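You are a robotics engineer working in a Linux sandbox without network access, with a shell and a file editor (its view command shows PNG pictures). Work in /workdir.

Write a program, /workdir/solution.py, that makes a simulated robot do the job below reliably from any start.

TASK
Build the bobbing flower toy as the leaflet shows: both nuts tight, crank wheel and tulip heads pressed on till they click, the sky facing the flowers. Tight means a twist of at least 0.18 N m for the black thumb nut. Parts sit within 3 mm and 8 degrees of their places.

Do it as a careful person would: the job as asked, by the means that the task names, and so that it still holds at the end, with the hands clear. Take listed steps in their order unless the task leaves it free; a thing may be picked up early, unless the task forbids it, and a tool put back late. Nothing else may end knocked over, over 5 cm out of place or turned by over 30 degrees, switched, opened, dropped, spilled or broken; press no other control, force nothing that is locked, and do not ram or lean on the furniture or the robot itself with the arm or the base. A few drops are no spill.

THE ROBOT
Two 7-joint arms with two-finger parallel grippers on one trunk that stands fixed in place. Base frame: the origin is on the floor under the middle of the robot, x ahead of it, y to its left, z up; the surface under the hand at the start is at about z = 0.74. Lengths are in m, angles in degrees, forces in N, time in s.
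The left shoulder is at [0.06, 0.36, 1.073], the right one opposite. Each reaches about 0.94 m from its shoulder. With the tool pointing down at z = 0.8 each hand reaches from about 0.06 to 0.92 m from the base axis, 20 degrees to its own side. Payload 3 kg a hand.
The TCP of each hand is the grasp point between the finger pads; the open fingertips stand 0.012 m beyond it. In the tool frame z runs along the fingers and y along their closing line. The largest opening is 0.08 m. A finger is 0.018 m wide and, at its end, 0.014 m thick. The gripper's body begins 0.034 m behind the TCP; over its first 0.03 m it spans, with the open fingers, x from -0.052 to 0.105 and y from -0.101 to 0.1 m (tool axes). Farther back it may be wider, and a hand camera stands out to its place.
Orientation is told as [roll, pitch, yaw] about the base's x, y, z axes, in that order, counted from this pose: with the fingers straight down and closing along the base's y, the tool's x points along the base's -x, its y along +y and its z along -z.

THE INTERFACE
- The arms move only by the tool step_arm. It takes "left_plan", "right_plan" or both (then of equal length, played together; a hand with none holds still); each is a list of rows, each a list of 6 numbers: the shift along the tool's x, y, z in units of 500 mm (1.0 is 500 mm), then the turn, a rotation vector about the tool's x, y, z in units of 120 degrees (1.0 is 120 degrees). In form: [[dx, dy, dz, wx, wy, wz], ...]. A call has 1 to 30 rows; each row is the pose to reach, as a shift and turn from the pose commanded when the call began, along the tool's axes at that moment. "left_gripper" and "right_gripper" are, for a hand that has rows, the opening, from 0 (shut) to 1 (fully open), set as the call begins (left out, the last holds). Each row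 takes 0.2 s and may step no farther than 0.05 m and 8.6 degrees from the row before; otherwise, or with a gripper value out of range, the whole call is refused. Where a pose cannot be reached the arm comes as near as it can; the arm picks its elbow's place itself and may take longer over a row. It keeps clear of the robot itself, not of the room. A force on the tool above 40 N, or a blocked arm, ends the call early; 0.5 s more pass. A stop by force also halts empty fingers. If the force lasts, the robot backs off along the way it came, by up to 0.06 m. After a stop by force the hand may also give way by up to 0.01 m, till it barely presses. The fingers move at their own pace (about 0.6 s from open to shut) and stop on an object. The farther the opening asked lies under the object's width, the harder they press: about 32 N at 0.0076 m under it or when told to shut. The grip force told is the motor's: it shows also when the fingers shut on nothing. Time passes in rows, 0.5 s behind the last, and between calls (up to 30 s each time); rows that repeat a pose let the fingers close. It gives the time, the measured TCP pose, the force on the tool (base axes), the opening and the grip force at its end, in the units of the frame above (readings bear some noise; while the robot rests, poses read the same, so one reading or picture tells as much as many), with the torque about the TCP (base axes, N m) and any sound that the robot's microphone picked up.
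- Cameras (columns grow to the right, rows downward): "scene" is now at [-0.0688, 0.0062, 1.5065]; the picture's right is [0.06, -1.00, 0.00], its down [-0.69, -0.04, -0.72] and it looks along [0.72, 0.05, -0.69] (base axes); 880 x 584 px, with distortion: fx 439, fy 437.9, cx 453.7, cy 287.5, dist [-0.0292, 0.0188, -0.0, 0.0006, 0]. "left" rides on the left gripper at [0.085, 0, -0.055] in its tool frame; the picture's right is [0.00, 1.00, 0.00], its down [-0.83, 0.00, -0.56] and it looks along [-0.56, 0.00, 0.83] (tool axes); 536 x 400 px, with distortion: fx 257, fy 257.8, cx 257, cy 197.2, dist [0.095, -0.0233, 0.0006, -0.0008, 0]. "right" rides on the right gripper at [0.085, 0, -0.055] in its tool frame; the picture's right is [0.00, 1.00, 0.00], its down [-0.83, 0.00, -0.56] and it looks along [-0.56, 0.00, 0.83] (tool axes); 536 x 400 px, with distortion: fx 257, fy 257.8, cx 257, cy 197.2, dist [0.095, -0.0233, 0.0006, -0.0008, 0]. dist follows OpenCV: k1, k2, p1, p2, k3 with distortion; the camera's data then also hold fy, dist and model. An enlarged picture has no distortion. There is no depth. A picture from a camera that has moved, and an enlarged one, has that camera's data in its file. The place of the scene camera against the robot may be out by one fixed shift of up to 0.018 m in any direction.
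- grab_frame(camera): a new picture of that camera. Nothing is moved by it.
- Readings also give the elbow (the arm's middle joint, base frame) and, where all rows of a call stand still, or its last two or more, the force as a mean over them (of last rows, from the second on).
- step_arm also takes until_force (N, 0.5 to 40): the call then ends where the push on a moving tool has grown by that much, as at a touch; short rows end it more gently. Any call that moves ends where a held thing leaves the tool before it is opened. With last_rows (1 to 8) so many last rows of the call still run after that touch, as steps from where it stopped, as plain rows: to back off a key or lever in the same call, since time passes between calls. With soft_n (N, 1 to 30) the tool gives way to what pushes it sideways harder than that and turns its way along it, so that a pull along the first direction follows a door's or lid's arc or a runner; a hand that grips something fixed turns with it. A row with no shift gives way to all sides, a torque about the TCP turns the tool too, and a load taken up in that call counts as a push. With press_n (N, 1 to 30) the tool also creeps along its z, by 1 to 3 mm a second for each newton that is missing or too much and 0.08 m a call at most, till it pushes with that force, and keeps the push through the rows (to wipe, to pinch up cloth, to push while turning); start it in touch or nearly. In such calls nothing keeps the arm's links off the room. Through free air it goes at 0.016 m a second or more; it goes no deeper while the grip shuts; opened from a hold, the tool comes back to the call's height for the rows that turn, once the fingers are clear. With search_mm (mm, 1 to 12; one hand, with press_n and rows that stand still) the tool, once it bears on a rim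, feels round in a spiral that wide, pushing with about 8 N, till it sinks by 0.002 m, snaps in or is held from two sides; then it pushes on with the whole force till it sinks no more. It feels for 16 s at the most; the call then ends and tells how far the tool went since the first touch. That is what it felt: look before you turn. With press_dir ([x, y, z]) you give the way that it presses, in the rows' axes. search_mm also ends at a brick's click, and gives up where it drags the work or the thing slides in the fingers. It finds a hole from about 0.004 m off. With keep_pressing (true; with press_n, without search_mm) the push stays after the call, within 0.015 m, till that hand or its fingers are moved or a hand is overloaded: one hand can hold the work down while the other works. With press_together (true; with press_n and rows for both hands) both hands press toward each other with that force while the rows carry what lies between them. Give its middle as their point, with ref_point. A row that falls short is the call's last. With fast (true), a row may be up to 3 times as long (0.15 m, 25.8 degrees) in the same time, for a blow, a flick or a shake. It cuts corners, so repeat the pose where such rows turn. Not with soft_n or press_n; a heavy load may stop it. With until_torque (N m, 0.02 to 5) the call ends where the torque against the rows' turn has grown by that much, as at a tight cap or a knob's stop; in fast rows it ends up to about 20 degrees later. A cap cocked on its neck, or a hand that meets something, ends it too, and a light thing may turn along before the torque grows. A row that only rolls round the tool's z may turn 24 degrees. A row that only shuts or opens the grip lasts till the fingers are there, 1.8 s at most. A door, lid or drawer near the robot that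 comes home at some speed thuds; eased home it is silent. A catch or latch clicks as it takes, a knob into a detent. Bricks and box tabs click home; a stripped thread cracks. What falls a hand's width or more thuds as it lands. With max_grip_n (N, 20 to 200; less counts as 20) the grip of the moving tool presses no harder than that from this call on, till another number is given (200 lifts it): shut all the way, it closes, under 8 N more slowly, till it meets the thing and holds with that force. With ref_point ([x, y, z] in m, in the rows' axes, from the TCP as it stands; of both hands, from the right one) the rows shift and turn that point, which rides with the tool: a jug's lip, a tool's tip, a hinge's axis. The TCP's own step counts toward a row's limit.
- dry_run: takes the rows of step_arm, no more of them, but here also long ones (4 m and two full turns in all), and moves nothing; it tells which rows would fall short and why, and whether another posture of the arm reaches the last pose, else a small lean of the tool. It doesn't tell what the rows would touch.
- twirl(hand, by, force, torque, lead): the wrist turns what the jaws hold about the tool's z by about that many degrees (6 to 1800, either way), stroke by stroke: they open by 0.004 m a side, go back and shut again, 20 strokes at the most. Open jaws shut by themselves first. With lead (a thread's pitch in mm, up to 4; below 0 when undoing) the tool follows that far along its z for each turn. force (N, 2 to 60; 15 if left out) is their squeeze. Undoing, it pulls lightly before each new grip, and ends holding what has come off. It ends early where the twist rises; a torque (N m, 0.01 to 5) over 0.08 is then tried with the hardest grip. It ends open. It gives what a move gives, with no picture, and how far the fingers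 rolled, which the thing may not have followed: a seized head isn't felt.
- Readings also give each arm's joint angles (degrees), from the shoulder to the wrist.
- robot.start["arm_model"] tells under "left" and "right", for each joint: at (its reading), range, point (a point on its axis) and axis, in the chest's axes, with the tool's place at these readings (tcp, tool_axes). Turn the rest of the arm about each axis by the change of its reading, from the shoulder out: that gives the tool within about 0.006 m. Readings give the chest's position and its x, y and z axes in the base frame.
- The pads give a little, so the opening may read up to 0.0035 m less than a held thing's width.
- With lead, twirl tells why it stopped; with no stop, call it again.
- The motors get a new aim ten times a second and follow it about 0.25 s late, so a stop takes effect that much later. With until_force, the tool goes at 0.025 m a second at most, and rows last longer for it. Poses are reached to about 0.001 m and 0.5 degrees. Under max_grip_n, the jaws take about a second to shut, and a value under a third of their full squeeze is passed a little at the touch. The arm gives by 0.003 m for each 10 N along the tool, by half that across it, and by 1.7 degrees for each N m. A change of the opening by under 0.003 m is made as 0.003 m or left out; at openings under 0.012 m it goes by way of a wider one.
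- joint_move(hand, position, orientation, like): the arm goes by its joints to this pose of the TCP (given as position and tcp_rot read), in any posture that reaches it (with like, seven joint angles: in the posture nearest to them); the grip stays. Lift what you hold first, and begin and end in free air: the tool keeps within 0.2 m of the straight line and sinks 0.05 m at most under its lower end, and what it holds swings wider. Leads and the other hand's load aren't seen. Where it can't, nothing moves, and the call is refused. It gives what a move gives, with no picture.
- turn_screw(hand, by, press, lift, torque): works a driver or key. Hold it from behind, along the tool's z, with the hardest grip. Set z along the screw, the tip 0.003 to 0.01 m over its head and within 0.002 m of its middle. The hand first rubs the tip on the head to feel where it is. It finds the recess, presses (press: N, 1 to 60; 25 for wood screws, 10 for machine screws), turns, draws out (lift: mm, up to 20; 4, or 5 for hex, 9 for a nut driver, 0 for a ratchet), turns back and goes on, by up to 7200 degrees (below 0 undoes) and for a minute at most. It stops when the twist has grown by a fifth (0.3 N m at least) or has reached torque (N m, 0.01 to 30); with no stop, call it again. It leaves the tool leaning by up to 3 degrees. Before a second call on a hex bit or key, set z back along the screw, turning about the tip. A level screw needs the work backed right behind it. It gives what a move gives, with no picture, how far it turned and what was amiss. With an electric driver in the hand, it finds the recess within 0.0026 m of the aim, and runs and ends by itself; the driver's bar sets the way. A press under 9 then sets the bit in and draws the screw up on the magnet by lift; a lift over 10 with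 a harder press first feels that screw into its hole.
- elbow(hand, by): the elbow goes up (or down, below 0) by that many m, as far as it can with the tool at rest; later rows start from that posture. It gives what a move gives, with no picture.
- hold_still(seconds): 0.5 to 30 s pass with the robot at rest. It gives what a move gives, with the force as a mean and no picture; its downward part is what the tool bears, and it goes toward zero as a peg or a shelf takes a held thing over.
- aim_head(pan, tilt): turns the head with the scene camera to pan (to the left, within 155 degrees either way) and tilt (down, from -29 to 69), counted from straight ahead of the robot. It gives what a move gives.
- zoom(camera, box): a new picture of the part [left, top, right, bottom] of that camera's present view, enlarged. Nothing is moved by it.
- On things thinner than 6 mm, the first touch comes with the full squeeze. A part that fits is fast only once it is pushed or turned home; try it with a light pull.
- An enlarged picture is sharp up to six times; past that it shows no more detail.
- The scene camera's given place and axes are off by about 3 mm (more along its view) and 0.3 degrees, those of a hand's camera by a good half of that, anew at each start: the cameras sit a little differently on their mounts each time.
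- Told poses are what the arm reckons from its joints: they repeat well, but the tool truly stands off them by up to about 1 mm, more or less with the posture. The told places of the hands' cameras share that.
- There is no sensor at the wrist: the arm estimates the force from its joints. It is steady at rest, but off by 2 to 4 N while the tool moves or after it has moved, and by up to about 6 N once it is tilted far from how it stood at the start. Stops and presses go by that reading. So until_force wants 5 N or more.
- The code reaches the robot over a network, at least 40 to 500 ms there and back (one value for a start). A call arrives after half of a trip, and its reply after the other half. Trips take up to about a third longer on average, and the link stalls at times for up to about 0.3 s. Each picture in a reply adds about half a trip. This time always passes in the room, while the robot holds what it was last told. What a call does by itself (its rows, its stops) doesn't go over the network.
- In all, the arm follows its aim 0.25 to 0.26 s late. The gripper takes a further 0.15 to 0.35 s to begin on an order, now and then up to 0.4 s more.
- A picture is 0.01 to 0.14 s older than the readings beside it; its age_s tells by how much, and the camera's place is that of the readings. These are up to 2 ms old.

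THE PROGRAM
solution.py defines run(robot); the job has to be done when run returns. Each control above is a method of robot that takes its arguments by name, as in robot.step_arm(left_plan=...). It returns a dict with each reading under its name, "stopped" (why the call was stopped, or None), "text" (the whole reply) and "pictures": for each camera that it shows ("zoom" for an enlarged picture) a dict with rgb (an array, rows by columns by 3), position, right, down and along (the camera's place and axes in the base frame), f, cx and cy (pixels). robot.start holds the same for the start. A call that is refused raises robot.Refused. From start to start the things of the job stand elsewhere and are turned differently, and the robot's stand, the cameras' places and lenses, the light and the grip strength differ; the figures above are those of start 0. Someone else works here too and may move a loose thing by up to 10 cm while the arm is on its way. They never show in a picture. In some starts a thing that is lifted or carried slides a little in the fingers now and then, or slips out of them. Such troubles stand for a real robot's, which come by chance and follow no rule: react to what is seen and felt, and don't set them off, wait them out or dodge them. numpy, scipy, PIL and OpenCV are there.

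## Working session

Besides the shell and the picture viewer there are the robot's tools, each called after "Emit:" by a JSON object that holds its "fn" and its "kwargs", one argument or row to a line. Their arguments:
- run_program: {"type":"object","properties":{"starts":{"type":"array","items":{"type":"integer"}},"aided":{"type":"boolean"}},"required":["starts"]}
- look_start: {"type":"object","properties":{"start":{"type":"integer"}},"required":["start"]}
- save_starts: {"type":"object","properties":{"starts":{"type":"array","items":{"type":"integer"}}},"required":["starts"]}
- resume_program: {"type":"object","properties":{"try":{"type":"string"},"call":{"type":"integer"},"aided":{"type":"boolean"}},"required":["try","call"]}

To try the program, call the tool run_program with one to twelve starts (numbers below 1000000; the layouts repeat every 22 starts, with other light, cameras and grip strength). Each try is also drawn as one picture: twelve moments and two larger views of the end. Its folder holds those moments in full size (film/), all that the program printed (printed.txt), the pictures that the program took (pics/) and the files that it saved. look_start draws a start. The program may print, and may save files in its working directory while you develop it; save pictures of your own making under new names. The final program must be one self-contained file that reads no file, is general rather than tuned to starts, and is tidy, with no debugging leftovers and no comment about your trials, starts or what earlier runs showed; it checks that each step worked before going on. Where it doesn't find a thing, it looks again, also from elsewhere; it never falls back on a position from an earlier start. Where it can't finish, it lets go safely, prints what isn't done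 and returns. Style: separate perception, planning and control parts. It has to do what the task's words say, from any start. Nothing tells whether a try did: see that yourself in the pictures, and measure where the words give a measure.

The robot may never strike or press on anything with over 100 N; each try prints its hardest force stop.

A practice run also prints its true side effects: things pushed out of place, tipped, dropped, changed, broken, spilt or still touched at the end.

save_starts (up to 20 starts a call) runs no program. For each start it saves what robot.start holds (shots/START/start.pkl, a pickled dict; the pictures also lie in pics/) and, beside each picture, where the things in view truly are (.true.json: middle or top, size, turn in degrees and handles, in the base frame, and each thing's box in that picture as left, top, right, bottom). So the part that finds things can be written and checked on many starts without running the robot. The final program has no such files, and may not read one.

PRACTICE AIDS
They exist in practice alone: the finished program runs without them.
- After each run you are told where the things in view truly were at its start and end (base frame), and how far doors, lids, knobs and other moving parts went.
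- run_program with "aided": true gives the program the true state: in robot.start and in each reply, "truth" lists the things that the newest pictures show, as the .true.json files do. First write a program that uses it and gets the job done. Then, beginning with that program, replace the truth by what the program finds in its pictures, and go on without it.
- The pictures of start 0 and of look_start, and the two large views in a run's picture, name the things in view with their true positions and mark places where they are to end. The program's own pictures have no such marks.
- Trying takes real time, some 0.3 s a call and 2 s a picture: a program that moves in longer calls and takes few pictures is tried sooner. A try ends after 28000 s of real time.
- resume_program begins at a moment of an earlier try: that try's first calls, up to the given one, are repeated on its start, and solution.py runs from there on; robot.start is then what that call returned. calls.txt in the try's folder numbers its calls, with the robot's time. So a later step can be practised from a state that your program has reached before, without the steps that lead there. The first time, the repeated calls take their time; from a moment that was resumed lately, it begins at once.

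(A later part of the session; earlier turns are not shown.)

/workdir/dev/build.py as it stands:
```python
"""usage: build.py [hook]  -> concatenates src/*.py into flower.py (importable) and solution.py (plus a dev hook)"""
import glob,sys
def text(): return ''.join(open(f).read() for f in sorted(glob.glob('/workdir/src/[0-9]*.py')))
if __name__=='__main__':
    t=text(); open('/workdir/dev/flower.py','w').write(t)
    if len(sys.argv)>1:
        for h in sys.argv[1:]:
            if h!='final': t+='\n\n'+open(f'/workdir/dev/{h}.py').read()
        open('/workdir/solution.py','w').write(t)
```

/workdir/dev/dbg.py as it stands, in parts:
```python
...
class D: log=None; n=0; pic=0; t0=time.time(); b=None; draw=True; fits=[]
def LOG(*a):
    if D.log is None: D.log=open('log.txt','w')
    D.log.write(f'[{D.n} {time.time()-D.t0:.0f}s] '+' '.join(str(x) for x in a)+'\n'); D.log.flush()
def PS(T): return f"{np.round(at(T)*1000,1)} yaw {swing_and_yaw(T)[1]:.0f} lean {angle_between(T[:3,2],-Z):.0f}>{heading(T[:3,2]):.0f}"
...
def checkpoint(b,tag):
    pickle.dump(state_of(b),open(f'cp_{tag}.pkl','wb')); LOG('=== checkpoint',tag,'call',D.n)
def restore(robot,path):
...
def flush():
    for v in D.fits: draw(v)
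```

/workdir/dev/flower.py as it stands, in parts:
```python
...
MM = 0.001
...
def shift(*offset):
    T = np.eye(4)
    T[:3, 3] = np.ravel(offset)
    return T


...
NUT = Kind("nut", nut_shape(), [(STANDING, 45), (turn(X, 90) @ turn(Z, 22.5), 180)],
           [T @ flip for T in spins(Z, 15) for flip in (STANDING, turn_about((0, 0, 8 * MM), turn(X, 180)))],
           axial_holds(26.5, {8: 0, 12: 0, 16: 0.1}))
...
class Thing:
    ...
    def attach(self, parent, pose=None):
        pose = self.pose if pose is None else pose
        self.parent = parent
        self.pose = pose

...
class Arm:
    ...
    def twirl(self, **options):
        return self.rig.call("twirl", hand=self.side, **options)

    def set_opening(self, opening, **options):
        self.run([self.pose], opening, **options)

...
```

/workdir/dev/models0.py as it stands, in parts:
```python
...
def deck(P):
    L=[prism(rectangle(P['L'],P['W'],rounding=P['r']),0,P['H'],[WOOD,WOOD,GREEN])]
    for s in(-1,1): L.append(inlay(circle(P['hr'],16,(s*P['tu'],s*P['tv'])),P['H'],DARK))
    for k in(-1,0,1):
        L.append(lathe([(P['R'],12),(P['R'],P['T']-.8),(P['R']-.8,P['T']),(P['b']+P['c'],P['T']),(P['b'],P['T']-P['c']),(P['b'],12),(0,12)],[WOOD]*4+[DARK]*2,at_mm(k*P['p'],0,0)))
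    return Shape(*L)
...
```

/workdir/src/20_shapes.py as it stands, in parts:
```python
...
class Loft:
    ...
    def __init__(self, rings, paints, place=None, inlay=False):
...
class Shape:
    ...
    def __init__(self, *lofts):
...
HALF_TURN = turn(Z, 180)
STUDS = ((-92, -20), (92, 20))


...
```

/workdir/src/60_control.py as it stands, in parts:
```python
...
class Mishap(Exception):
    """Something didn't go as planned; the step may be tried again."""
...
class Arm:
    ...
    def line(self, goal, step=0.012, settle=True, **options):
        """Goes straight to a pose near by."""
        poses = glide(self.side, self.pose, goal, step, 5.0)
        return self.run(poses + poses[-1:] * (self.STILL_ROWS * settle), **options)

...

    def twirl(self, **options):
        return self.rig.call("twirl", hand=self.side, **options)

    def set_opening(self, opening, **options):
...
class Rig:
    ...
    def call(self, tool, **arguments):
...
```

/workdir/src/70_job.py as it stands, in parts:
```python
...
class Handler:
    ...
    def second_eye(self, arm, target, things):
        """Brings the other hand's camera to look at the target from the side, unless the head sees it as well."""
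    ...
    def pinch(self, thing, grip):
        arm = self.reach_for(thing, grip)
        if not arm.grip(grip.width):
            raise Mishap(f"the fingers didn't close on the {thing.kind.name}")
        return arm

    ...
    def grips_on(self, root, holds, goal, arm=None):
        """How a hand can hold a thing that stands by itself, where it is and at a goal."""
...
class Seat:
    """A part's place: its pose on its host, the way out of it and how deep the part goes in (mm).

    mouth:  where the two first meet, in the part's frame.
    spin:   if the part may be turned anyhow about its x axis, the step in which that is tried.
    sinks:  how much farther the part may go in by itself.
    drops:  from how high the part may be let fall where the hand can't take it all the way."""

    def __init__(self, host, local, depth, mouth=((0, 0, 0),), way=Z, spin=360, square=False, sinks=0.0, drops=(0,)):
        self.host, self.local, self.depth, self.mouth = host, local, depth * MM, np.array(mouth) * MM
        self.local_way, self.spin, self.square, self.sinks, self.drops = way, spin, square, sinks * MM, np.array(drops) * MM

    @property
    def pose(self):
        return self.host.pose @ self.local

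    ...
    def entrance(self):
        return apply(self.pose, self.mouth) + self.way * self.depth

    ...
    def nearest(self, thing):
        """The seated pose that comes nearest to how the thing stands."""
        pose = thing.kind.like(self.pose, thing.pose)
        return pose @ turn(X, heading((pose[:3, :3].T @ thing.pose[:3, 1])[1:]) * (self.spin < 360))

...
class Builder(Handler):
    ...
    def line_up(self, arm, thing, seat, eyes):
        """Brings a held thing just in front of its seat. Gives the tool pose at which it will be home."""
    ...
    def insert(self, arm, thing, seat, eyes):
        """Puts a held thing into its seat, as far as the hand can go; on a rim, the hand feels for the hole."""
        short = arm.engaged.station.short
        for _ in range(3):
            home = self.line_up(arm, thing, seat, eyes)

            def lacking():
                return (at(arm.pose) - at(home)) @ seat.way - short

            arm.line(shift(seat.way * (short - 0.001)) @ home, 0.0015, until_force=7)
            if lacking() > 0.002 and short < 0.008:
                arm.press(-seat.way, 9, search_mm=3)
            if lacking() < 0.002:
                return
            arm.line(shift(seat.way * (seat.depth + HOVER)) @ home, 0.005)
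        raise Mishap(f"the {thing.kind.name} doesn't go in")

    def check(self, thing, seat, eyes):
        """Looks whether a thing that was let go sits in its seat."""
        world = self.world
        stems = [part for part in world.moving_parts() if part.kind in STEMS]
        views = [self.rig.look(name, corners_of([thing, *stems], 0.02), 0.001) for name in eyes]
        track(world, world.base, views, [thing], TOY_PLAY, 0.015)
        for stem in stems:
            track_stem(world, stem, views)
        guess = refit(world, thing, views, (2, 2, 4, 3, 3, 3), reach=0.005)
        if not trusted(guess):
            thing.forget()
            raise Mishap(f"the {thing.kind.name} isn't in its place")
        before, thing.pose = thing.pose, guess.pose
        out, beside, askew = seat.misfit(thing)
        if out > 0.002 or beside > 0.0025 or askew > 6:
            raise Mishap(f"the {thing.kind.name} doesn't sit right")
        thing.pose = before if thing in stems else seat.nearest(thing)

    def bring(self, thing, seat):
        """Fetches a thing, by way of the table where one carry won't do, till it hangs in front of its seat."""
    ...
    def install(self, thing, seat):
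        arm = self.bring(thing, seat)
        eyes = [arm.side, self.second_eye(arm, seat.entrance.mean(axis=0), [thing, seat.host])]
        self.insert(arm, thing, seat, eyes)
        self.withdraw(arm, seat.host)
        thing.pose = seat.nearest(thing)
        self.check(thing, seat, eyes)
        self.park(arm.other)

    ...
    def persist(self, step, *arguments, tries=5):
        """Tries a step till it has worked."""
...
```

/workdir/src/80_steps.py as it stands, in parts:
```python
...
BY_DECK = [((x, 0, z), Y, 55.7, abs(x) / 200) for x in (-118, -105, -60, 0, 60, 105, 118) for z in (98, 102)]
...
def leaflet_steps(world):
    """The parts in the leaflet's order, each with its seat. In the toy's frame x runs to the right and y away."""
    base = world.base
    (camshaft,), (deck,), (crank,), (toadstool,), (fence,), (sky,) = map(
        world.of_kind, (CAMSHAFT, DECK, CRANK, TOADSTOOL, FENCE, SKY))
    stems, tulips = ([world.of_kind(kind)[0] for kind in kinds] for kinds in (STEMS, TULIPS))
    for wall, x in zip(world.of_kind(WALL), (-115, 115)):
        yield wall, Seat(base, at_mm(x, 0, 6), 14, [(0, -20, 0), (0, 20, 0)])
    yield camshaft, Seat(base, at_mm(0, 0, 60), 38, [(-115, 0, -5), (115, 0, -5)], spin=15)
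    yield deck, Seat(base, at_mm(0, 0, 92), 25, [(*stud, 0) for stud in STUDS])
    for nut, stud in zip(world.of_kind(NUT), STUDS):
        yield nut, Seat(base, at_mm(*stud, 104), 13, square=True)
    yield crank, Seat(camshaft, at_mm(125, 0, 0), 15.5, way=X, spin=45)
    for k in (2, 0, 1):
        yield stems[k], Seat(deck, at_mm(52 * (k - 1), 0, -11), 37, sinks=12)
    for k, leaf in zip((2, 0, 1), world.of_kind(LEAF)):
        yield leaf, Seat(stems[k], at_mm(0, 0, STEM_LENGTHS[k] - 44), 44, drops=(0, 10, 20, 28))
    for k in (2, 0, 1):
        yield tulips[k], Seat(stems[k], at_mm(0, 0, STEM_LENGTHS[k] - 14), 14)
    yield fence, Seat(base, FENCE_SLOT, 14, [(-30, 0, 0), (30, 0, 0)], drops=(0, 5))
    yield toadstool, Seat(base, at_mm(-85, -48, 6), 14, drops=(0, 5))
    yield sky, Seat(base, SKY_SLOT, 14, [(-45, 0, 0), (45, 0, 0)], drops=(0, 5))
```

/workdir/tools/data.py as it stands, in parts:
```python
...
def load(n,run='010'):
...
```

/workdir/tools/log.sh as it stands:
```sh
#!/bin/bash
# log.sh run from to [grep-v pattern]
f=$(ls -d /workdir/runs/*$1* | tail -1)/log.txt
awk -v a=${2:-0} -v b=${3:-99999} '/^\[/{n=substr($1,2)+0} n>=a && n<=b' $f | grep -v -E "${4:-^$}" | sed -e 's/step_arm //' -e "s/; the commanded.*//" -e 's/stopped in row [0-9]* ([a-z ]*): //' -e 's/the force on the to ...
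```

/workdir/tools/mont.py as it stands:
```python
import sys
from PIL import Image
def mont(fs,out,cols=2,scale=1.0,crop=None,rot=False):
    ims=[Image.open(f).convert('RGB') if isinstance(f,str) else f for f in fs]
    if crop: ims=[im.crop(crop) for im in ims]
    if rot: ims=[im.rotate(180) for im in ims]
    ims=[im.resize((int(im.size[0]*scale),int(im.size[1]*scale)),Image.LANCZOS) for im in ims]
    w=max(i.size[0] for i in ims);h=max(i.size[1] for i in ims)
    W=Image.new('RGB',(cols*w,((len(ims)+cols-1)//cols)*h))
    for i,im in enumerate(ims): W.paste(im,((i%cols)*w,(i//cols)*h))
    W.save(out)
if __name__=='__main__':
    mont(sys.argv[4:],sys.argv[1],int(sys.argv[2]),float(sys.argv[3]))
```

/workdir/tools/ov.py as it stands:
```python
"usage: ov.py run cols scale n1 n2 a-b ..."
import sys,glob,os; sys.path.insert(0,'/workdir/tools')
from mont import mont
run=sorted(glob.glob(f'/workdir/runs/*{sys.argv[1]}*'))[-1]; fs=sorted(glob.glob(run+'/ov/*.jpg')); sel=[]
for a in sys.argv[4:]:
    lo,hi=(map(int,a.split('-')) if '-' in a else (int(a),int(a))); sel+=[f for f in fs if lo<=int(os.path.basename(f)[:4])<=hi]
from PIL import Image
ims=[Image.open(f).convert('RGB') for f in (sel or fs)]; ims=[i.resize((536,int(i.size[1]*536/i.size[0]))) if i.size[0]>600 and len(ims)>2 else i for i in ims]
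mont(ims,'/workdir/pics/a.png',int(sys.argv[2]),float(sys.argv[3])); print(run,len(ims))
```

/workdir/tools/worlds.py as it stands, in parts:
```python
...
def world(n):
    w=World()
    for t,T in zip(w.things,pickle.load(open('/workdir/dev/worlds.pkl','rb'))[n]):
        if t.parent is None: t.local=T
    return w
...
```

```bash
cd /workdir && grep -v step_arm runs/026_start0/log.txt | cut -c1-1800; cat runs/026_start0/printed.txt | tail
```

```text
[171 90s] [{'name': 'crank toy base', 'centre': [0.731, 0.052, 0.798], 'size': [0.29, 0.132, 0.117], 'yaw': -95.0, 'tilt': 0, 'foot_top_z': [0.74, 0.857]}, {'name': 'blue side wall', 'centre': [0.74, 0.166, 0.789], 'size': [0.012, 0.056, 0.086], 'yaw': -95.0, 'tilt': 0, 'foot_top_z': [0.746, 0.832]}, {'name': 'blue side wall', 'centre': [0.721, -0.062, 0.789], 'size': [0.012, 0.056, 0.086], 'yaw': -95.0, 'tilt': 0, 'foot_top_z': [0.746, 0.832]}, {'name': 'camshaft', 'centre': [0.73, 0.045, 0.801], 'size': [0.041, 0.043, 0.268], 'yaw': -5.0, 'tilt': 90, 'foot_top_z': [0.775, 0.828]}, {'name': 'green deck', 'centre': [0.731, 0.051, 0.845], 'size': [0.256, 0.056, 0.026], 'yaw': -95.0, 'tilt': 0, 'foot_top_z': [0.832, 0.858]}, {'name': 'medium green stem', 'centre': [0.867, -0.256, 0.809], 'size': [0.015, 0.015, 0.122], 'yaw': -90.0, 'tilt': 0, 'foot_top_z': [0.748, 0.87]}, {'name': 'leaf pair', 'centre': [0.739, -0.136, 0.747], 'size': [0.048, 0.018, 0.015], 'yaw': -75.0, 'tilt': 0, 'foot_top_z': [0.74, 0.755]}, {'name': 'long green stem', 'centre': [0.867, -0.164, 0.821], 'size': [0.015, 0.015, 0.146], 'yaw': -90.0, 'tilt': 0, 'foot_top_z': [0.748, 0.894]}, {'name': 'leaf pair', 'centre': [0.551, -0.146, 0.747], 'size': [0.048, 0.018, 0.015], 'yaw': -109.0, 'tilt': 0, 'foot_top_z': [0.74, 0.755]}, {'name': 'short green stem',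 'centre': [0.867, -0.21, 0.798], 'size': [0.015, 0.015, 0.1], 'yaw': -90.0, 'tilt': 0, 'foot_top_z': [0.748, 0.848]}, {'name': 'leaf pair', 'centre': [0.624, -0.319, 0.747], 'size': [0.048, 0.018, 0.015], 'yaw': -56.0, 'tilt': 0, 'foot_top_z': [0.74, 0.755]}, {'name': 'red toadstool', 'centre': [0.867, -0.118, 0.784], 'size': [0.034, 0.034, 0.048], 'yaw': -90.0, 'tilt': 0, 'foot_top_z': [0.76, 0.808]}, {'name': 'white fence', 'centre': [0.805, 0.37, 
[173 93s] mom [0.02, 0.03, 0.1] -142.8 [('crank toy', -95.0), ('black thu', -37.0), ('black thu', -107.0)] None
[174 95s] mom [-0.4, -0.15, 0.17] -145.7 [('crank toy', -95.0), ('black thu', -40.0), ('black thu', -107.0)] None
[175 97s] mom [-0.41, -0.18, 0.17] -149.0 [('crank toy', -95.0), ('black thu', -42.0), ('black thu', -107.0)] None
[176 99s] mom [-0.5, -0.16, 0.27] -151.7 [('crank toy', -95.0), ('black thu', -43.0), ('black thu', -107.0)] None
[177 101s] mom [-0.51, 0.02, 0.28] -155.0 [('crank toy', -95.0), ('black thu', -43.0), ('black thu', -107.0)] None
[178 103s] mom [-0.51, -0.04, 0.06] -158.1 [('crank toy', -95.0), ('black thu', -43.0), ('black thu', -107.0)] None
[179 105s] mom [-0.05, -0.14, 0.06] -161.1 [('crank toy', -95.0), ('black thu', -43.0), ('black thu', -107.0)] None
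[180 106s] mom [0.16, -0.16, -0.07] -164.1 [('crank toy', -95.0), ('black thu', -43.0), ('black thu', -107.0)] None
[181 109s] mom [0.24, -0.22, 0.14] -167.1 [('crank toy', -95.0), ('black thu', -44.0), ('black thu', -107.0)] None
[182 111s] mom [0.04, -0.05, 0.2] -169.8 [('crank toy', -95.0), ('black thu', -44.0), ('black thu', -107.0)] None
[183 113s] mom [0.01, -0.08, 0.07] -173.0 [('crank toy', -95.0), ('black thu', -45.0), ('black thu', -107.0)] None
[184 115s] mom [-0.14, -0.24, 0.19] -175.7 [('crank toy', -95.0), ('black thu', -47.0), ('black thu', -107.0)] None
[185 117s] mom [-0.29, -0.17, 0.19] -178.8 [('crank toy', -95.0), ('black thu', -47.0), ('black thu', -107.0)] None
[186 119s] mom [0.18, -0.12, -0.06] 177.8 [('crank toy', -95.0), ('black thu', -47.0), ('black thu', -107.0)] None
[187 120s] mom [0.35, -0.07, -0.15] 174.9 [('crank toy', -95.0), ('black thu', -47.0), ('black thu', -107.0)] None
[188 122s] mom [-0.15, -0.03, -0.15] 171.8 [('crank toy', -95.0), ('black thu', -47.0), ('black thu', -107.0)] None
```

```bash
cd /workdir && grep step_arm runs/026_start0/log.txt | sed 's/.* o //' | tr '\n' ' '; cat > dev/t3.py <<'E'
def run(robot):
    b=restore(robot,'/workdir/runs/024_start0/cp_nuton.pkl'); w=b.world; arm=b.arms['left']; D.n=171; arm.load=None
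    def tr():
        r=robot.grab_frame(camera='right'); T=r['truth']
        return [(t['name'][:9],t['yaw']) for t in T if 'nut' in t['name'] or 'base' in t['name']]
    try:
        for tq in (.15,.2,.26,.26,.32,.4,.5,.65,.9):
            r=arm.twirl(by=120,lead=1.0,torque=tq); LOG('>>>',tq,r['stopped'],r['fingers rolled'],r['strokes'],tr(),r.get('sound'))
        arm.set_opening(0); LOG('>>> grip',b.rig.readings['left_gripper_force'])
    except Mishap as e: print('MISHAP',e)
    finally: flush()
E
python dev/build.py dbg t3
```

```text
25.5   25.5   25.5   25.2   25.5   25.5   25.5   25.5   25.5   25.5   25.5   25.5   25.5   25.9   25.9   25.9   25.5   
```

Emit:
{"fn": "resume_program", "kwargs": {
  "try": "025_start0",
  "call": 171,
  "aided": true
}}

```text
start 0: the program ran to its end; ended at 840 s after 19 calls; force stops 0; side effects: toy nut0 is still touched; picture: runs/027_start0/film.png
truly, at the start (base frame, m): crank toy base middle [0.785, 0.074, 0.798], turned -91.0 degrees; blue side wall middle [0.634, 0.351, 0.791], turned -95.0 degrees; blue side wall middle [0.628, 0.293, 0.791], turned -95.0 degrees; camshaft middle [0.658, 0.033, 0.773], turned 99.0 degrees; green deck middle [0.579, 0.025, 0.753], turned -91.0 degrees; medium green stem middle [0.867, -0.256, 0.809], turned -90.0 degrees; leaf pair middle [0.739, -0.136, 0.747], turned -75.0 degrees; long green stem middle [0.867, -0.164, 0.821], turned -90.0 degrees; leaf pair middle [0.551, -0.146, 0.747], turned -109.0 degrees; short green stem middle [0.867, -0.21, 0.798], turned -90.0 degrees; leaf pair middle [0.624, -0.319, 0.747], turned -56.0 degrees; red toadstool middle [0.867, -0.118, 0.784], turned -90.0 degrees; white fence middle [0.805, 0.37,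 0.775], turned -97.0 degrees; sky board middle [0.867, 0.363, 0.852], turned -97.0 degrees; black thumb nut middle [0.627, -0.156, 0.748], turned -71.0 degrees; black thumb nut middle [0.619, -0.235, 0.748], turned -107.0 degrees
truly, at the end (base frame, m): crank toy base middle [0.733, 0.057, 0.798], turned -97.0 degrees; blue side wall middle [0.747, 0.171, 0.789], turned -97.0 degrees; blue side wall middle [0.718, -0.057, 0.789], turned -97.0 degrees; camshaft middle [0.732, 0.05, 0.801], turned -7.0 degrees; green deck middle [0.733, 0.056, 0.845], turned -97.0 degrees; medium green stem middle [0.867, -0.256, 0.809], turned -90.0 degrees; leaf pair middle [0.739, -0.136, 0.747], turned -75.0 degrees; long green stem middle [0.867, -0.164, 0.821], turned -90.0 degrees; leaf pair middle [0.551, -0.146, 0.747], turned -109.0 degrees; short green stem middle [0.867, -0.21, 0.798], turned -90.0 degrees; leaf pair middle [0.624, -0.319, 0.747], turned -56.0 degrees; red toadstool middle [0.867, -0.118, 0.784], turned -90.0 degrees; white fence middle [0.805, 0.37, 0.775], turned -97.0 degrees; sky board middle [0.867, 0.363, 0.852], turned -97.0 degrees; black thumb nut middle [0.725, 0.151, 0.852], turned -43.0 degrees; black thumb nut middle [0.619, -0.235, 0.748], turned -107.0 degrees
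```

```bash
cd /workdir && grep -E ">>>|TEXT" runs/027_start0/log.txt | cut -c1-400
```

```text
[172 104s]      TEXT fingers rolled: 17.0 | strokes: 2 | stopped: the twist at the wrist rose to the torque asked for
[172 105s] >>> 0.15 the twist at the wrist rose to the torque asked for 17.0 2 [('crank toy', -95.0), ('black thu', -35.0), ('black thu', -107.0)] None
[173 114s]      TEXT fingers rolled: 2.0 | strokes: 2 | stopped: the twist at the wrist rose to the torque asked for
[173 114s] >>> 0.2 the twist at the wrist rose to the torque asked for 2.0 2 [('crank toy', -95.0), ('black thu', -35.0), ('black thu', -107.0)] None
[174 137s]      TEXT fingers rolled: 60.0 | strokes: 4 | stopped: the twist at the wrist rose to the torque asked for
[174 137s] >>> 0.26 the twist at the wrist rose to the torque asked for 60.0 4 [('crank toy', -95.0), ('black thu', -37.0), ('black thu', -107.0)] None
[175 160s]      TEXT fingers rolled: 60.0 | strokes: 4 | stopped: the twist at the wrist rose to the torque asked for
[175 161s] >>> 0.26 the twist at the wrist rose to the torque asked for 60.0 4 [('crank toy', -95.0), ('black thu', -38.0), ('black thu', -107.0)] None
[176 174s]      TEXT fingers rolled: 120.0 | strokes: 2
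[176 174s] >>> 0.32 None 120.0 2 [('crank toy', -95.0), ('black thu', -39.0), ('black thu', -107.0)] None
[177 191s]      TEXT fingers rolled: 120.0 | strokes: 2
[177 192s] >>> 0.4 None 120.0 2 [('crank toy', -96.0), ('black thu', -40.0), ('black thu', -107.0)] None
[178 211s]      TEXT fingers rolled: 120.0 | strokes: 2
[178 211s] >>> 0.5 None 120.0 2 [('crank toy', -97.0), ('black thu', -41.0), ('black thu', -107.0)] None
[179 228s]      TEXT fingers rolled: 120.0 | strokes: 2
[179 229s] >>> 0.65 None 120.0 2 [('crank toy', -97.0), ('black thu', -42.0), ('black thu', -107.0)] None
[180 242s]      TEXT fingers rolled: 120.0 | strokes: 2
[180 242s] >>> 0.9 None 120.0 2 [('crank toy', -97.0), ('black thu', -43.0), ('black thu', -107.0)] None
[181 243s] >>> grip 32.4
```

```bash
cd /workdir
python - <<'E'
p='src/60_control.py'; s=open(p).read()
s=s.replace('''    def twirl(self, **options):
        return self.rig.call("twirl", hand=self.side, **options)
''','''    def twirl(self, by, torque):
        """Turns a nut stroke by stroke, and tells whether the twist has reached that torque."""
        stopped = self.rig.call("twirl", hand=self.side, by=by, torque=torque, lead=PITCH)["stopped"]
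        if stopped and "twist" not in stopped:
            raise Mishap(f"the {self.side} arm was stopped: {stopped}")
        return bool(stopped)
''')
open(p,'w').write(s)
p='src/20_shapes.py'; s=open(p).read()
s=s.replace("STUDS = ((-92, -20), (92, 20))\n","STUDS, PITCH = ((-92, -20), (92, 20)), 1.0\n")
open(p,'w').write(s)
p='src/70_job.py'; s=open(p).read()
s=s.replace('''    sinks:  how much farther the part may go in by itself.
''','''    sinks:  how much farther the part may go in by itself.
    bites:  how far out the part stands when it begins to need screwing or pressing.
''')
s=s.replace('''    def __init__(self, host, local, depth, mouth=((0, 0, 0),), way=Z, spin=360, square=False, sinks=0.0, drops=(0,)):
        self.host, self.local, self.depth, self.mouth = host, local, depth * MM, np.array(mouth) * MM
        self.local_way, self.spin, self.square, self.sinks, self.drops = way, spin, square, sinks * MM, np.array(drops) * MM
''','''    def __init__(self, host, local, depth, mouth=((0, 0, 0),), way=Z, spin=360, square=False, sinks=0, bites=0, drops=(0,)):
        self.host, self.local, self.local_way, self.spin, self.square = host, local, way, spin, square
        self.depth, self.mouth, self.sinks, self.bites, self.drops = (np.array(size) * MM
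                                                                      for size in (depth, mouth, sinks, bites, drops))
''')
s=s.replace("        short = arm.engaged.station.short\n","        short = arm.engaged.station.short + seat.bites\n")
s=s.replace('''    def check(self, thing''','''    def screw(self, arm, seat):
        """Runs a nut down and tightens it; a weak grip may slip before the firmer twist is reached."""
        if arm.load:
            arm.load.attach(seat.host, seat.nearest(arm.load))
            arm.load = None
        if not any(arm.twirl(1200, 0.12) for _ in range(4)):
            raise Mishap("the nut doesn't run down")
        if not any(arm.twirl(120, torque) for torque in (0.27, 0.27, 0.27, 0.21)):
            raise Mishap("the nut doesn't get tight")

    def steady(self, arm):
        """Holds the toy by its deck."""
        base = self.world.base
        self.pinch(base, self.grips_on(base, BY_DECK, base.pose, arm)[0])

    def check(self, thing''')
s=s.replace('''        self.insert(arm, thing, seat, eyes)
        self.withdraw''','''        self.insert(arm, thing, seat, eyes)
        if thing.kind is NUT:
            self.screw(arm, seat)
        self.withdraw''')
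open(p,'w').write(s)
p='src/80_steps.py'; s=open(p).read()
s=s.replace("13, square=True)","13, square=True, bites=6.3)")
open(p,'w').write(s)
E
cat > dev/t2.py <<'E'
def run(robot):
    b=restore(robot,'/workdir/runs/024_start0/cp_nuton.pkl'); w=b.world; arm=b.arms['left']; D.n=171
    try:
        S=list(leaflet_steps(w)); t,s=S[4]; t.attach(s.host,s.pose); arm.load=None
        arm.line(shift(0,0,.055)@arm.pose); b.check(t,s,['left','right'])
        t,s=S[5]; b.persist(b.install,t,s,tries=2); checkpoint(b,'i5')
        t,s=S[6]; arm=b.bring(t,s); checkpoint(b,'brought')
        eyes=[arm.side,b.second_eye(arm,s.entrance.mean(axis=0),[t,s.host])]
        home=b.line_up(arm,t,s,eyes); LOG('home',PS(home))
        b.steady(arm.other); checkpoint(b,'steady')
    except Mishap as e: print('MISHAP',e)
    finally: flush()
E
python dev/build.py dbg t2
```

```text
(no output)
```

Emit:
{"fn": "resume_program", "kwargs": {
  "try": "025_start0",
  "call": 171
}}

```text
start 0: the program ran to its end; ended at 992 s after 74 calls; force stops 0; side effects: toy deck is still touched; toy crank is still touched; picture: runs/028_start0/film.png
truly, at the start (base frame, m): crank toy base middle [0.785, 0.074, 0.798], turned -91.0 degrees; blue side wall middle [0.634, 0.351, 0.791], turned -95.0 degrees; blue side wall middle [0.628, 0.293, 0.791], turned -95.0 degrees; camshaft middle [0.658, 0.033, 0.773], turned 99.0 degrees; green deck middle [0.579, 0.025, 0.753], turned -91.0 degrees; medium green stem middle [0.867, -0.256, 0.809], turned -90.0 degrees; leaf pair middle [0.739, -0.136, 0.747], turned -75.0 degrees; long green stem middle [0.867, -0.164, 0.821], turned -90.0 degrees; leaf pair middle [0.551, -0.146, 0.747], turned -109.0 degrees; short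 green stem middle [0.867, -0.21, 0.798], turned -90.0 degrees; leaf pair middle [0.624, -0.319, 0.747], turned -56.0 degrees; red toadstool middle [0.867, -0.118, 0.784], turned -90.0 degrees; white fence middle [0.805, 0.37, 0.775], turned -97.0 degrees; sky board middle [0.867, 0.363, 0.852], turned -97.0 degrees; black thumb nut middle [0.627, -0.156, 0.748], turned -71.0 degrees; black thumb nut middle [0.619, -0.235, 0.748], turned -107.0 degrees
truly, at the end (base frame, m): crank toy base middle [0.726, 0.05, 0.798], turned -96.0 degrees; blue side wall middle [0.739, 0.165, 0.789], turned -96.0 degrees; blue side wall middle [0.714, -0.064, 0.789], turned -96.0 degrees; camshaft middle [0.724, 0.043, 0.801], turned -6.0 degrees; green deck middle [0.727, 0.05, 0.845], turned -96.0 degrees; leaf pair middle [0.739, -0.136, 0.747], turned -75.0 degrees; long green stem middle [0.867, -0.164, 0.821], turned -90.0 degrees; leaf pair middle [0.551, -0.146, 0.747], turned -109.0 degrees; short green stem middle [0.867, -0.21, 0.798], turned -90.0 degrees; leaf pair middle [0.624, -0.319, 0.747], turned -56.0 degrees; red toadstool middle [0.867, -0.118, 0.784], turned -90.0 degrees; white fence middle [0.805, 0.37, 0.775], turned -97.0 degrees; sky board middle [0.867, 0.363, 0.852], turned -97.0 degrees; black thumb nut middle [0.716, 0.144, 0.852], turned -35.0 degrees; black thumb nut middle [0.736, -0.043, 0.852], turned -170.0 degrees; red crank wheel middle [0.711, -0.115, 0.799], turned -6.0 degrees
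Trouble: the nut isn't where it was.
```

```bash
cd /workdir && tools/log.sh 028 172 999 "\] (left|right) [0-9]+ \{(left_gripper: [0-9.]*|right_gripper: [0-9.]*)?\}" | head -130; python tools/ov.py 028 5 0.62
```

```text
[172] left 8 {} [719.4 145.7 917.3] yaw -140 lean 1>28 F [-0.8 0. -1. ] o 40.9 
[172] check nut
[174] fit [173, 174] grp s0.86 n173 d[ 0.7 -0.7 -0.1 0. 0.2 -0.2] {left: [0.1, 0.4, -0.4], right: [-0.2, -0.3, 0.6]}
[174] fit [173, 174] nut s0.71 n304 d[-0.1 0.5 -0.2 0.9 -0.5 13.1] {left: [-0.1, -0.1, -0.4], right: [0.1, -0.0, 0.4]}
[174] misfit nut out -0.2 beside 0.5 askew 1.0
[174] plan nut
[174] -> plan 
 pick right [ 622.5 -235.8 756. ] yaw 28 lean 0>137 open 48 back [ 0. -0. 55.] cost 0.0 in-part [-0. 0. 16.]
 place right [743. -41.3 860. ] yaw -20 lean 0>-151 open 48 back [ 0. 0. 55.] cost 1.0 in-part [ 0. 0. 16.] 1.6s
[174] take nut
[175] left 21 {left_gripper: 1.0} [ 416.9 527.3 1000.4] yaw -31 lean 0>-121 F [-2.7 -1.2 0.9] o 79.8 
[176] left 6 {} [ 401. 550. 1000.3] yaw -25 lean 0>8 F [-1. -2.4 0. ] o 79.8 
[177] right 20 {right_gripper: 0.606} [ 622.4 -235.6 810.9] yaw 28 lean 0>118 F [0.7 0.4 1.7] o 48.6 
[178] fit [178] nut s0.39 n223 d[-3.6 0.4 0.1 -0. 0. -0.7] {}
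[178] fit [178] nut s0.40 n223 d[-2.1 -1.2 0.1 -0. 0. 8.5] {}
[178] fit [178] nut s0.40 n224 d[-2.1 -1.2 0.1 -0. 0. 7. ] {}
[178] !! take the nut isnt where it was
[178] recover
[178] survey
[179] right 26 {right_gripper: 1.0} [ 399.8 -549.4 1000.6] yaw 25 lean 0>-65 F [ 0. 0. -0.1] o 79.4 
[180] fit [180] grp s0.87 n145 d[ 1.5 0.4 0.1 -0. 0. 0.4] {}
[180] fit [180] leaflet s0.97 n64 d[-0.4 -0.1 0.3 -0.1 0. -0.1] {}
[180] fit [180] grp s1.00 n86 d[ 1.9 -0. 0.1 -0. 0. 0.3] {}
[180] fit [180] grp s0.97 n210 d[ 0.7 1.2 -0.3 -0.1 0.1 0.2] {}
[180] fit [180] grp s0.73 n135 d[-0.2 -0.1 0.3 -0.1 0.1 -0.1] {}
[180] fit [180] grp s0.88 n164 d[ 0.1 -0.1 -0. -0.1 0. -0.1] {}
[180] fit [180] red tulip s0.84 n31 d[-0.1 0. -0. -0. -0. -4.4] {}
[180] fit [180] yellow tulip s0.78 n32 d[-2. 0.8 -0.1 -0. -0. 5.7] {}
[180] fit [180] purple tulip s0.87 n30 d[ 1. -0.4 0.1 -0. 0. 1. ] {}
[180] fit [180] nut s0.71 n48 d[ 0. -0. -0. 0. 0. -1.] {}
[180] fit [180] leaf pair s0.90 n51 d[ 0. -0. -0. 0. 0. -0.2] {}
[180] fit [180] leaf pair s0.90 n40 d[-0.1 0. -0. 0. 0. -0.3] {}
[180] fit [180] leaf pair s0.90 n39 d[ 0. -0. -0. 0. 0. -0.4] {}
[180] plan nut
[180] -> plan 
 pick right [ 622.5 -235.8 755.9] yaw 27 lean 0>139 open 48 back [ 0. -0. 55.] cost 0.0 in-part [ 0. 0. 16.]
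 place right [745.1 -40.8 860.1] yaw -20 lean 0>-151 open 48 back [ 0. 0. 55.] cost 1.0 in-part [ 0. 0. 16.] 0.9s
[180] take nut
[181] right 26 {right_gripper: 0.606} [ 622.5 -234.8 810.8] yaw 27 lean 0>-63 F [0.6 1.2 1.2] o 48.6 
[182] fit [182] nut s0.51 n227 d[-3.7 0.6 0.2 -0. 0.1 0.3] {}
[182] fit [182] nut s0.49 n227 d[-2.1 -0.9 0.2 -0. 0.1 7.8] {}
[182] fit [182] nut s0.48 n227 d[-2.2 -0.9 0.2 -0. 0.1 6.4] {}
[183] right 1 {} [ 618.6 -235.6 800.8] yaw 27 lean 0>91 F [0.5 0.7 0.3] o 48.6 
[184] right 7 {until_force: 8} [ 618.7 -235.6 756.3] yaw 27 lean 0>72 F [-0.3 -0.3 1.9] o 48.6 
[185] fit [185] nut s0.69 n157 d[-0.4 -0.1 0.3 0. -0.1 -0. ] {}
[185] fit [185] nut s0.72 n156 d[-1.9 -1.7 0.4 0. -0.1 9.2] {}
[185] fit [185] nut s0.69 n156 d[-1.9 -1.7 0.4 0. -0.1 7.7] {}
[186] right 1 {right_gripper: 0.0} [ 618.8 -235.6 756.3] yaw 27 lean 0>91 F [ 0.5 -0.9 2.8] o 25.9 
[187] right 3 {} [ 618.5 -235.4 771. ] yaw 27 lean 0>91 F [ 0.7 0.2 -0.7] o 25.9 
[187] approach
[188] right 19 {} [745.2 -39.3 914. ] yaw -19 lean 0>-95 F [-0.5 -0.5 0.3] o 25.9 
[189] fit [189] nut s0.85 n165 d[ 0. -0.7 -0.1 0. -0.5 0. ] {}
[190] right 6 {until_force: 8} [745.1 -40.5 881.3] yaw -20 lean 1>179 F [ 0.1 -0.2 0.7] o 25.9 
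[190] second_eye right
[191] left 19 {left_gripper: 1.0} [761.7 217.6 997.5] yaw -96 lean 16>-107 F [-0.5 0.8 0.9] o 79.8 
[192] left 9 {} [803. 176.6 936.2] yaw -105 lean 18>-104 F [0.3 1. 1.4] o 79.8 
[192] -> second_eye left 4.6s
[192] insert right nut
[192] measure right nut
[194] fit [193, 194] grp s0.95 n310 d[-2.3 -1. 0.2 0.1 0. -0.4] {left: [0.9, 0.5, 1.1]}
[194] fit [193, 194] nut s0.85 n247 d[ 0.1 -0. -0.1 -0.3 0.5 -0.3] {left: [-0.5, -2.2, 0.6]}
[194] fit [193, 194] nut s0.84 n246 d[-0.1 -0.1 0.1 -0.3 -0.1 -0.7] | grp s0.93 n307 d[-0.4 0.2 0.4 0.1 -0.1 -0. ] {left: [0.1, -0.6, 1.0]}
[195] right 5 {until_force: 8} [742.4 -41.6 878.1] yaw -20 lean 1>-139 F [0.4 0.7 0.5] o 25.9 
[196] right 12 {until_force: 7} [742.2 -41.6 865.9] yaw -20 lean 0>-110 F [-0.7 0.4 1.4] o 25.9 
[197] twirl right 0 {by: 1200, torque: 0.12, lead: 1.0} [741.7 -44.8 863.7] yaw -90 lean 1>141 F [-0.4 -0.4 1.1] o 41.3 
[197] TEXT fingers rolled: 970.0 | strokes: 6
[198] twirl right 0 {by: 1200, torque: 0.12, lead: 1.0} [739.8 -45.3 861.2] yaw -81 lean 1>78 F [ 0.8 -0.1 0.7] o 40.9 
[198] TEXT fingers rolled: 890.0 | strokes: 6
[199] twirl right 0 {by: 1200, torque: 0.12, lead: 1.0} [739.1 -45.1 860.2] yaw 52 lean 1>93 F [ 0.7 0.7 -0.6] o 40.6 STOP the twist at the wrist rose to the torque asked for 
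[199] TEXT fingers rolled: 259.0 | strokes: 4 | stopped: the twist at the wrist rose to the torque asked for
[200] twirl right 0 {by: 120, torque: 0.27, lead: 1.0} [738.8 -45.1 860.5] yaw 42 lean 1>69 F [-0.5 0.4 -0.3] o 40.9 STOP the twist at the wrist rose to the torque asked for 
[200] TEXT fingers rolled: 27.0 | strokes: 2 | stopped: the twist at the wrist rose to the torque asked for
[200] withdraw right base
[201] right 1 {right_gripper: 0.606} [738.9 -45.3 860.5] yaw 42 lean 1>69 F [ 1.3 -0.6 -0.7] o 48.6 
[202] right 10 {} [738.7 -45. 915.5] yaw 42 lean 1>69 F [0.6 0.2 0.4] o 48.6 
[202] check nut
[204] fit [203, 204] grp s0.92 n194 d[-3.1 -1.9 -0.3 0.1 0.2 -1.1] {left: [0.8, -0.1, 0.9], right: [-0.5, 0.3, -0.2]}
[204] fit [203, 204] nut s0.57 n285 d[ -0.7 0.3 -0.5 -0.4 0.1 -12.2] {left: [0.7, -0.3, 0.3], right: [-0.5, 0.3, -0.3]}
[204] misfit nut out -0.5 beside 0.8 askew 0.3
[205] left 21 {left_gripper: 1.0} [ 443. 510.2 1001.9] yaw -34 lean 2>-102 F [-0.2 -2.6 -0.1] o 79.8 
[206] left 7 {} [399.4 549.6 999.6] yaw -25 lean 0>-178 F [-1.3 -0.1 0.7] o 79.8 
[206] === checkpoint i5 call 206
[206] plan crank wheel
[206] -> plan 
 pick left [624.4 241.2 775.3] yaw -95 lean 0>166 open 70 back [ 0. -0. 55.] cost 2.3 in-part [9. 0. 4.]
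 place left [ 632.5 -172.5 768.1] yaw -45 lean 0>-45 open 70 back [-0. 0. 55.] cost 0.0 in-part [9. 0. 4.] 8.6s
[206] take crank wheel
[207] right 21 {right_gripper: 1.0} [ 463.9 -453.4 998.8] yaw 28 lean 0>28 F [-0.2 0.4 0.1] o 79.8 
[208] right 9 {} [ 400.4 -550.3 1000. ] yaw 25 lean 0>-174 F [0.7 0.9 0.2] o 79.8 
[209] left 25 {left_gripper: 0.875} [626.1 241.9 831.3] yaw -95 lean 0>-158 F [-0.9 -1. 0.7] o 69.6 
[210] fit [210] grp s1.00 n222 d[-0.9 -0.1 0.5 0. -0.2 -0.5] {}
[210] fit [210] crank wheel s1.00 n131 d[-0. 0.1 0.2 -0. -0.1 -0. ] {}
[211] left 1 {} [623.3 241.4 819.6] yaw -96 lean 0>121 F [-2. -0.4 1.1] o 69.6 
[212] left 7 {until_force: 8} [623.3 241. 776. ] yaw -95 lean 0>148 F [-2.3 1. 2.6] o 69.6 
[213] fit [213] grp s0.99 n156 d[ 0.3 -0.4 0. -0.1 -0. -0. ] {}
[213] fit [213] crank wheel s1.00 n129 d[ 0.1 0.2 0.1 0.1 -0.1 0.4] {}
[214] left 1 {left_gripper: 0.0} [623.3 241. 775.9] yaw -95 lean 0>148 F [-2.4 1.1 2.8] o 47.9 
[215] left 6 {} [622.8 241.4 811. ] yaw -95 lean 0>148 F [-0.3 -0.6 -2.3] o 47.9 
[215] put_down crank wheel
[215] approach
[216] left 25 {} [ 631.7 -172.9 811.6] yaw -45 lean 0>-45 F [-1.2 1.5 -1.5] o 47.9 
[217] fit [217] crank wheel s0.98 n205 d[ 0. -0.2 -0.2 0.7 -0.1 0.4] {}
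[218] left 6 {until_force: 8} [ 633.1 -171.8 775.9] yaw -45 lean 0>45 F [-1.4 0.3 -0.2] o 47.9 
[219] left 10 {until_force: 6} [ 633.2 -172.7 767.9] yaw -45 lean 0>60 F [-2.3 0.5 5. ] o 47.9 
[219] withdraw left
[220] left 1 {left_gripper: 0.875} [ 633.2 -172.6 767.8] yaw -45 lean 0>60 F [-1.1 -0.6 1.2] o 69.6 
[221] left 10 {} [ 633.1 -173. 820.8] yaw -44 lean 0>46 F [-2.3 -0.2 -0.6] o 69.6 
[221] plan crank wheel
[221] -> plan 
 pick right [ 635.7 -175.7 768.1] yaw 135 lean 30>135 open 70 back [ 19. -19. 48.] cost 0.0 in-part [14. -0. 4.]
 place right [710.7 -87.7 802.4] yaw 88 lean 34>57 open 70 back [-17. -26. 46.] cost 0.2 in-part [14. 0. 4.] 2.9s
[221] take crank wheel
[222] left 22 {left_gripper: 1.0} [ 498.2 243.5 1001.6] yaw -33 lean 0>102 F [-0.2 -0.5 -0.2] o 79.8 
[223] left 16 {} [ 401.3 550.6 1000.2] yaw -25 lean 0>39 F [-1.7 -0.9 0.4] o 79.8 
[224] right 30 {right_gripper: 0.875} [ 656. -195.4 816.6] yaw 135 lean 30>135 F [-0.9 0.7 -0.6] o 69.6 
[225] right 2 {} [ 654.9 -195.3 815.8] yaw 135 lean 30>135 F [-1.1 -0.1 -1.2] o 69.6 
[226] fit [226] crank wheel s0.80 n240 d[ 0.1 0.3 -0.2 0. 0. 0.1] {}
[227] right 1 {} [ 651.4 -190.5 805.8] yaw 135 lean 30>134 F [-0.8 1.4 -0.8] o 69.6 
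[228] right 7 {until_force: 8} [ 635.7 -175.5 767.9] yaw 135 lean 30>135 F [-1.2 -0.3 0. ] o 69.6 
[229] fit [229] crank wheel s0.92 n269 d[ 0.6 -0.1 -0. -0.1 -0. 0.5] {}
[230] right 1 {right_gripper: 0.0} [ 635.7 -175.5 767.8] yaw 135 lean 30>135 F [-0.9 -0.5 -0.1] o 47.9 
[231] right 3 {} [ 635.7 -175.6 782.9] yaw 135 lean 30>135 F [-0.5 0.2 -0.8] o 47.9 
[231] approach
[232] right 19 {} [ 704.4 -145.7 802.2] yaw 88 lean 34>57 F [ 0.5 0.3 -1.9] o 47.9 
[233] fit [233] crank wheel s0.89 n244 d[ 0.1 0. -0.1 -0.4 -0.4 -0.2] {}
[234] right 6 {until_force: 8} [ 708. -110.3 802.7] yaw 88 lean 34>57 F [ 0.8 0.7 -0.5] o 47.9 
[234] === checkpoint brought call 234
[234] second_eye right
[235] left 19 {left_gripper: 1.0} [ 518.9 67.9 1001.6] yaw -30 lean 5>-31 F [-1.3 -0.3 -0.2] o 79.8 
[236] left 9 {} [535.3 12.7 922.8] yaw -30 lean 6>-33 F [-2.4 0.9 1.1] o 79.8 
/workdir/runs/028_start0 21
```

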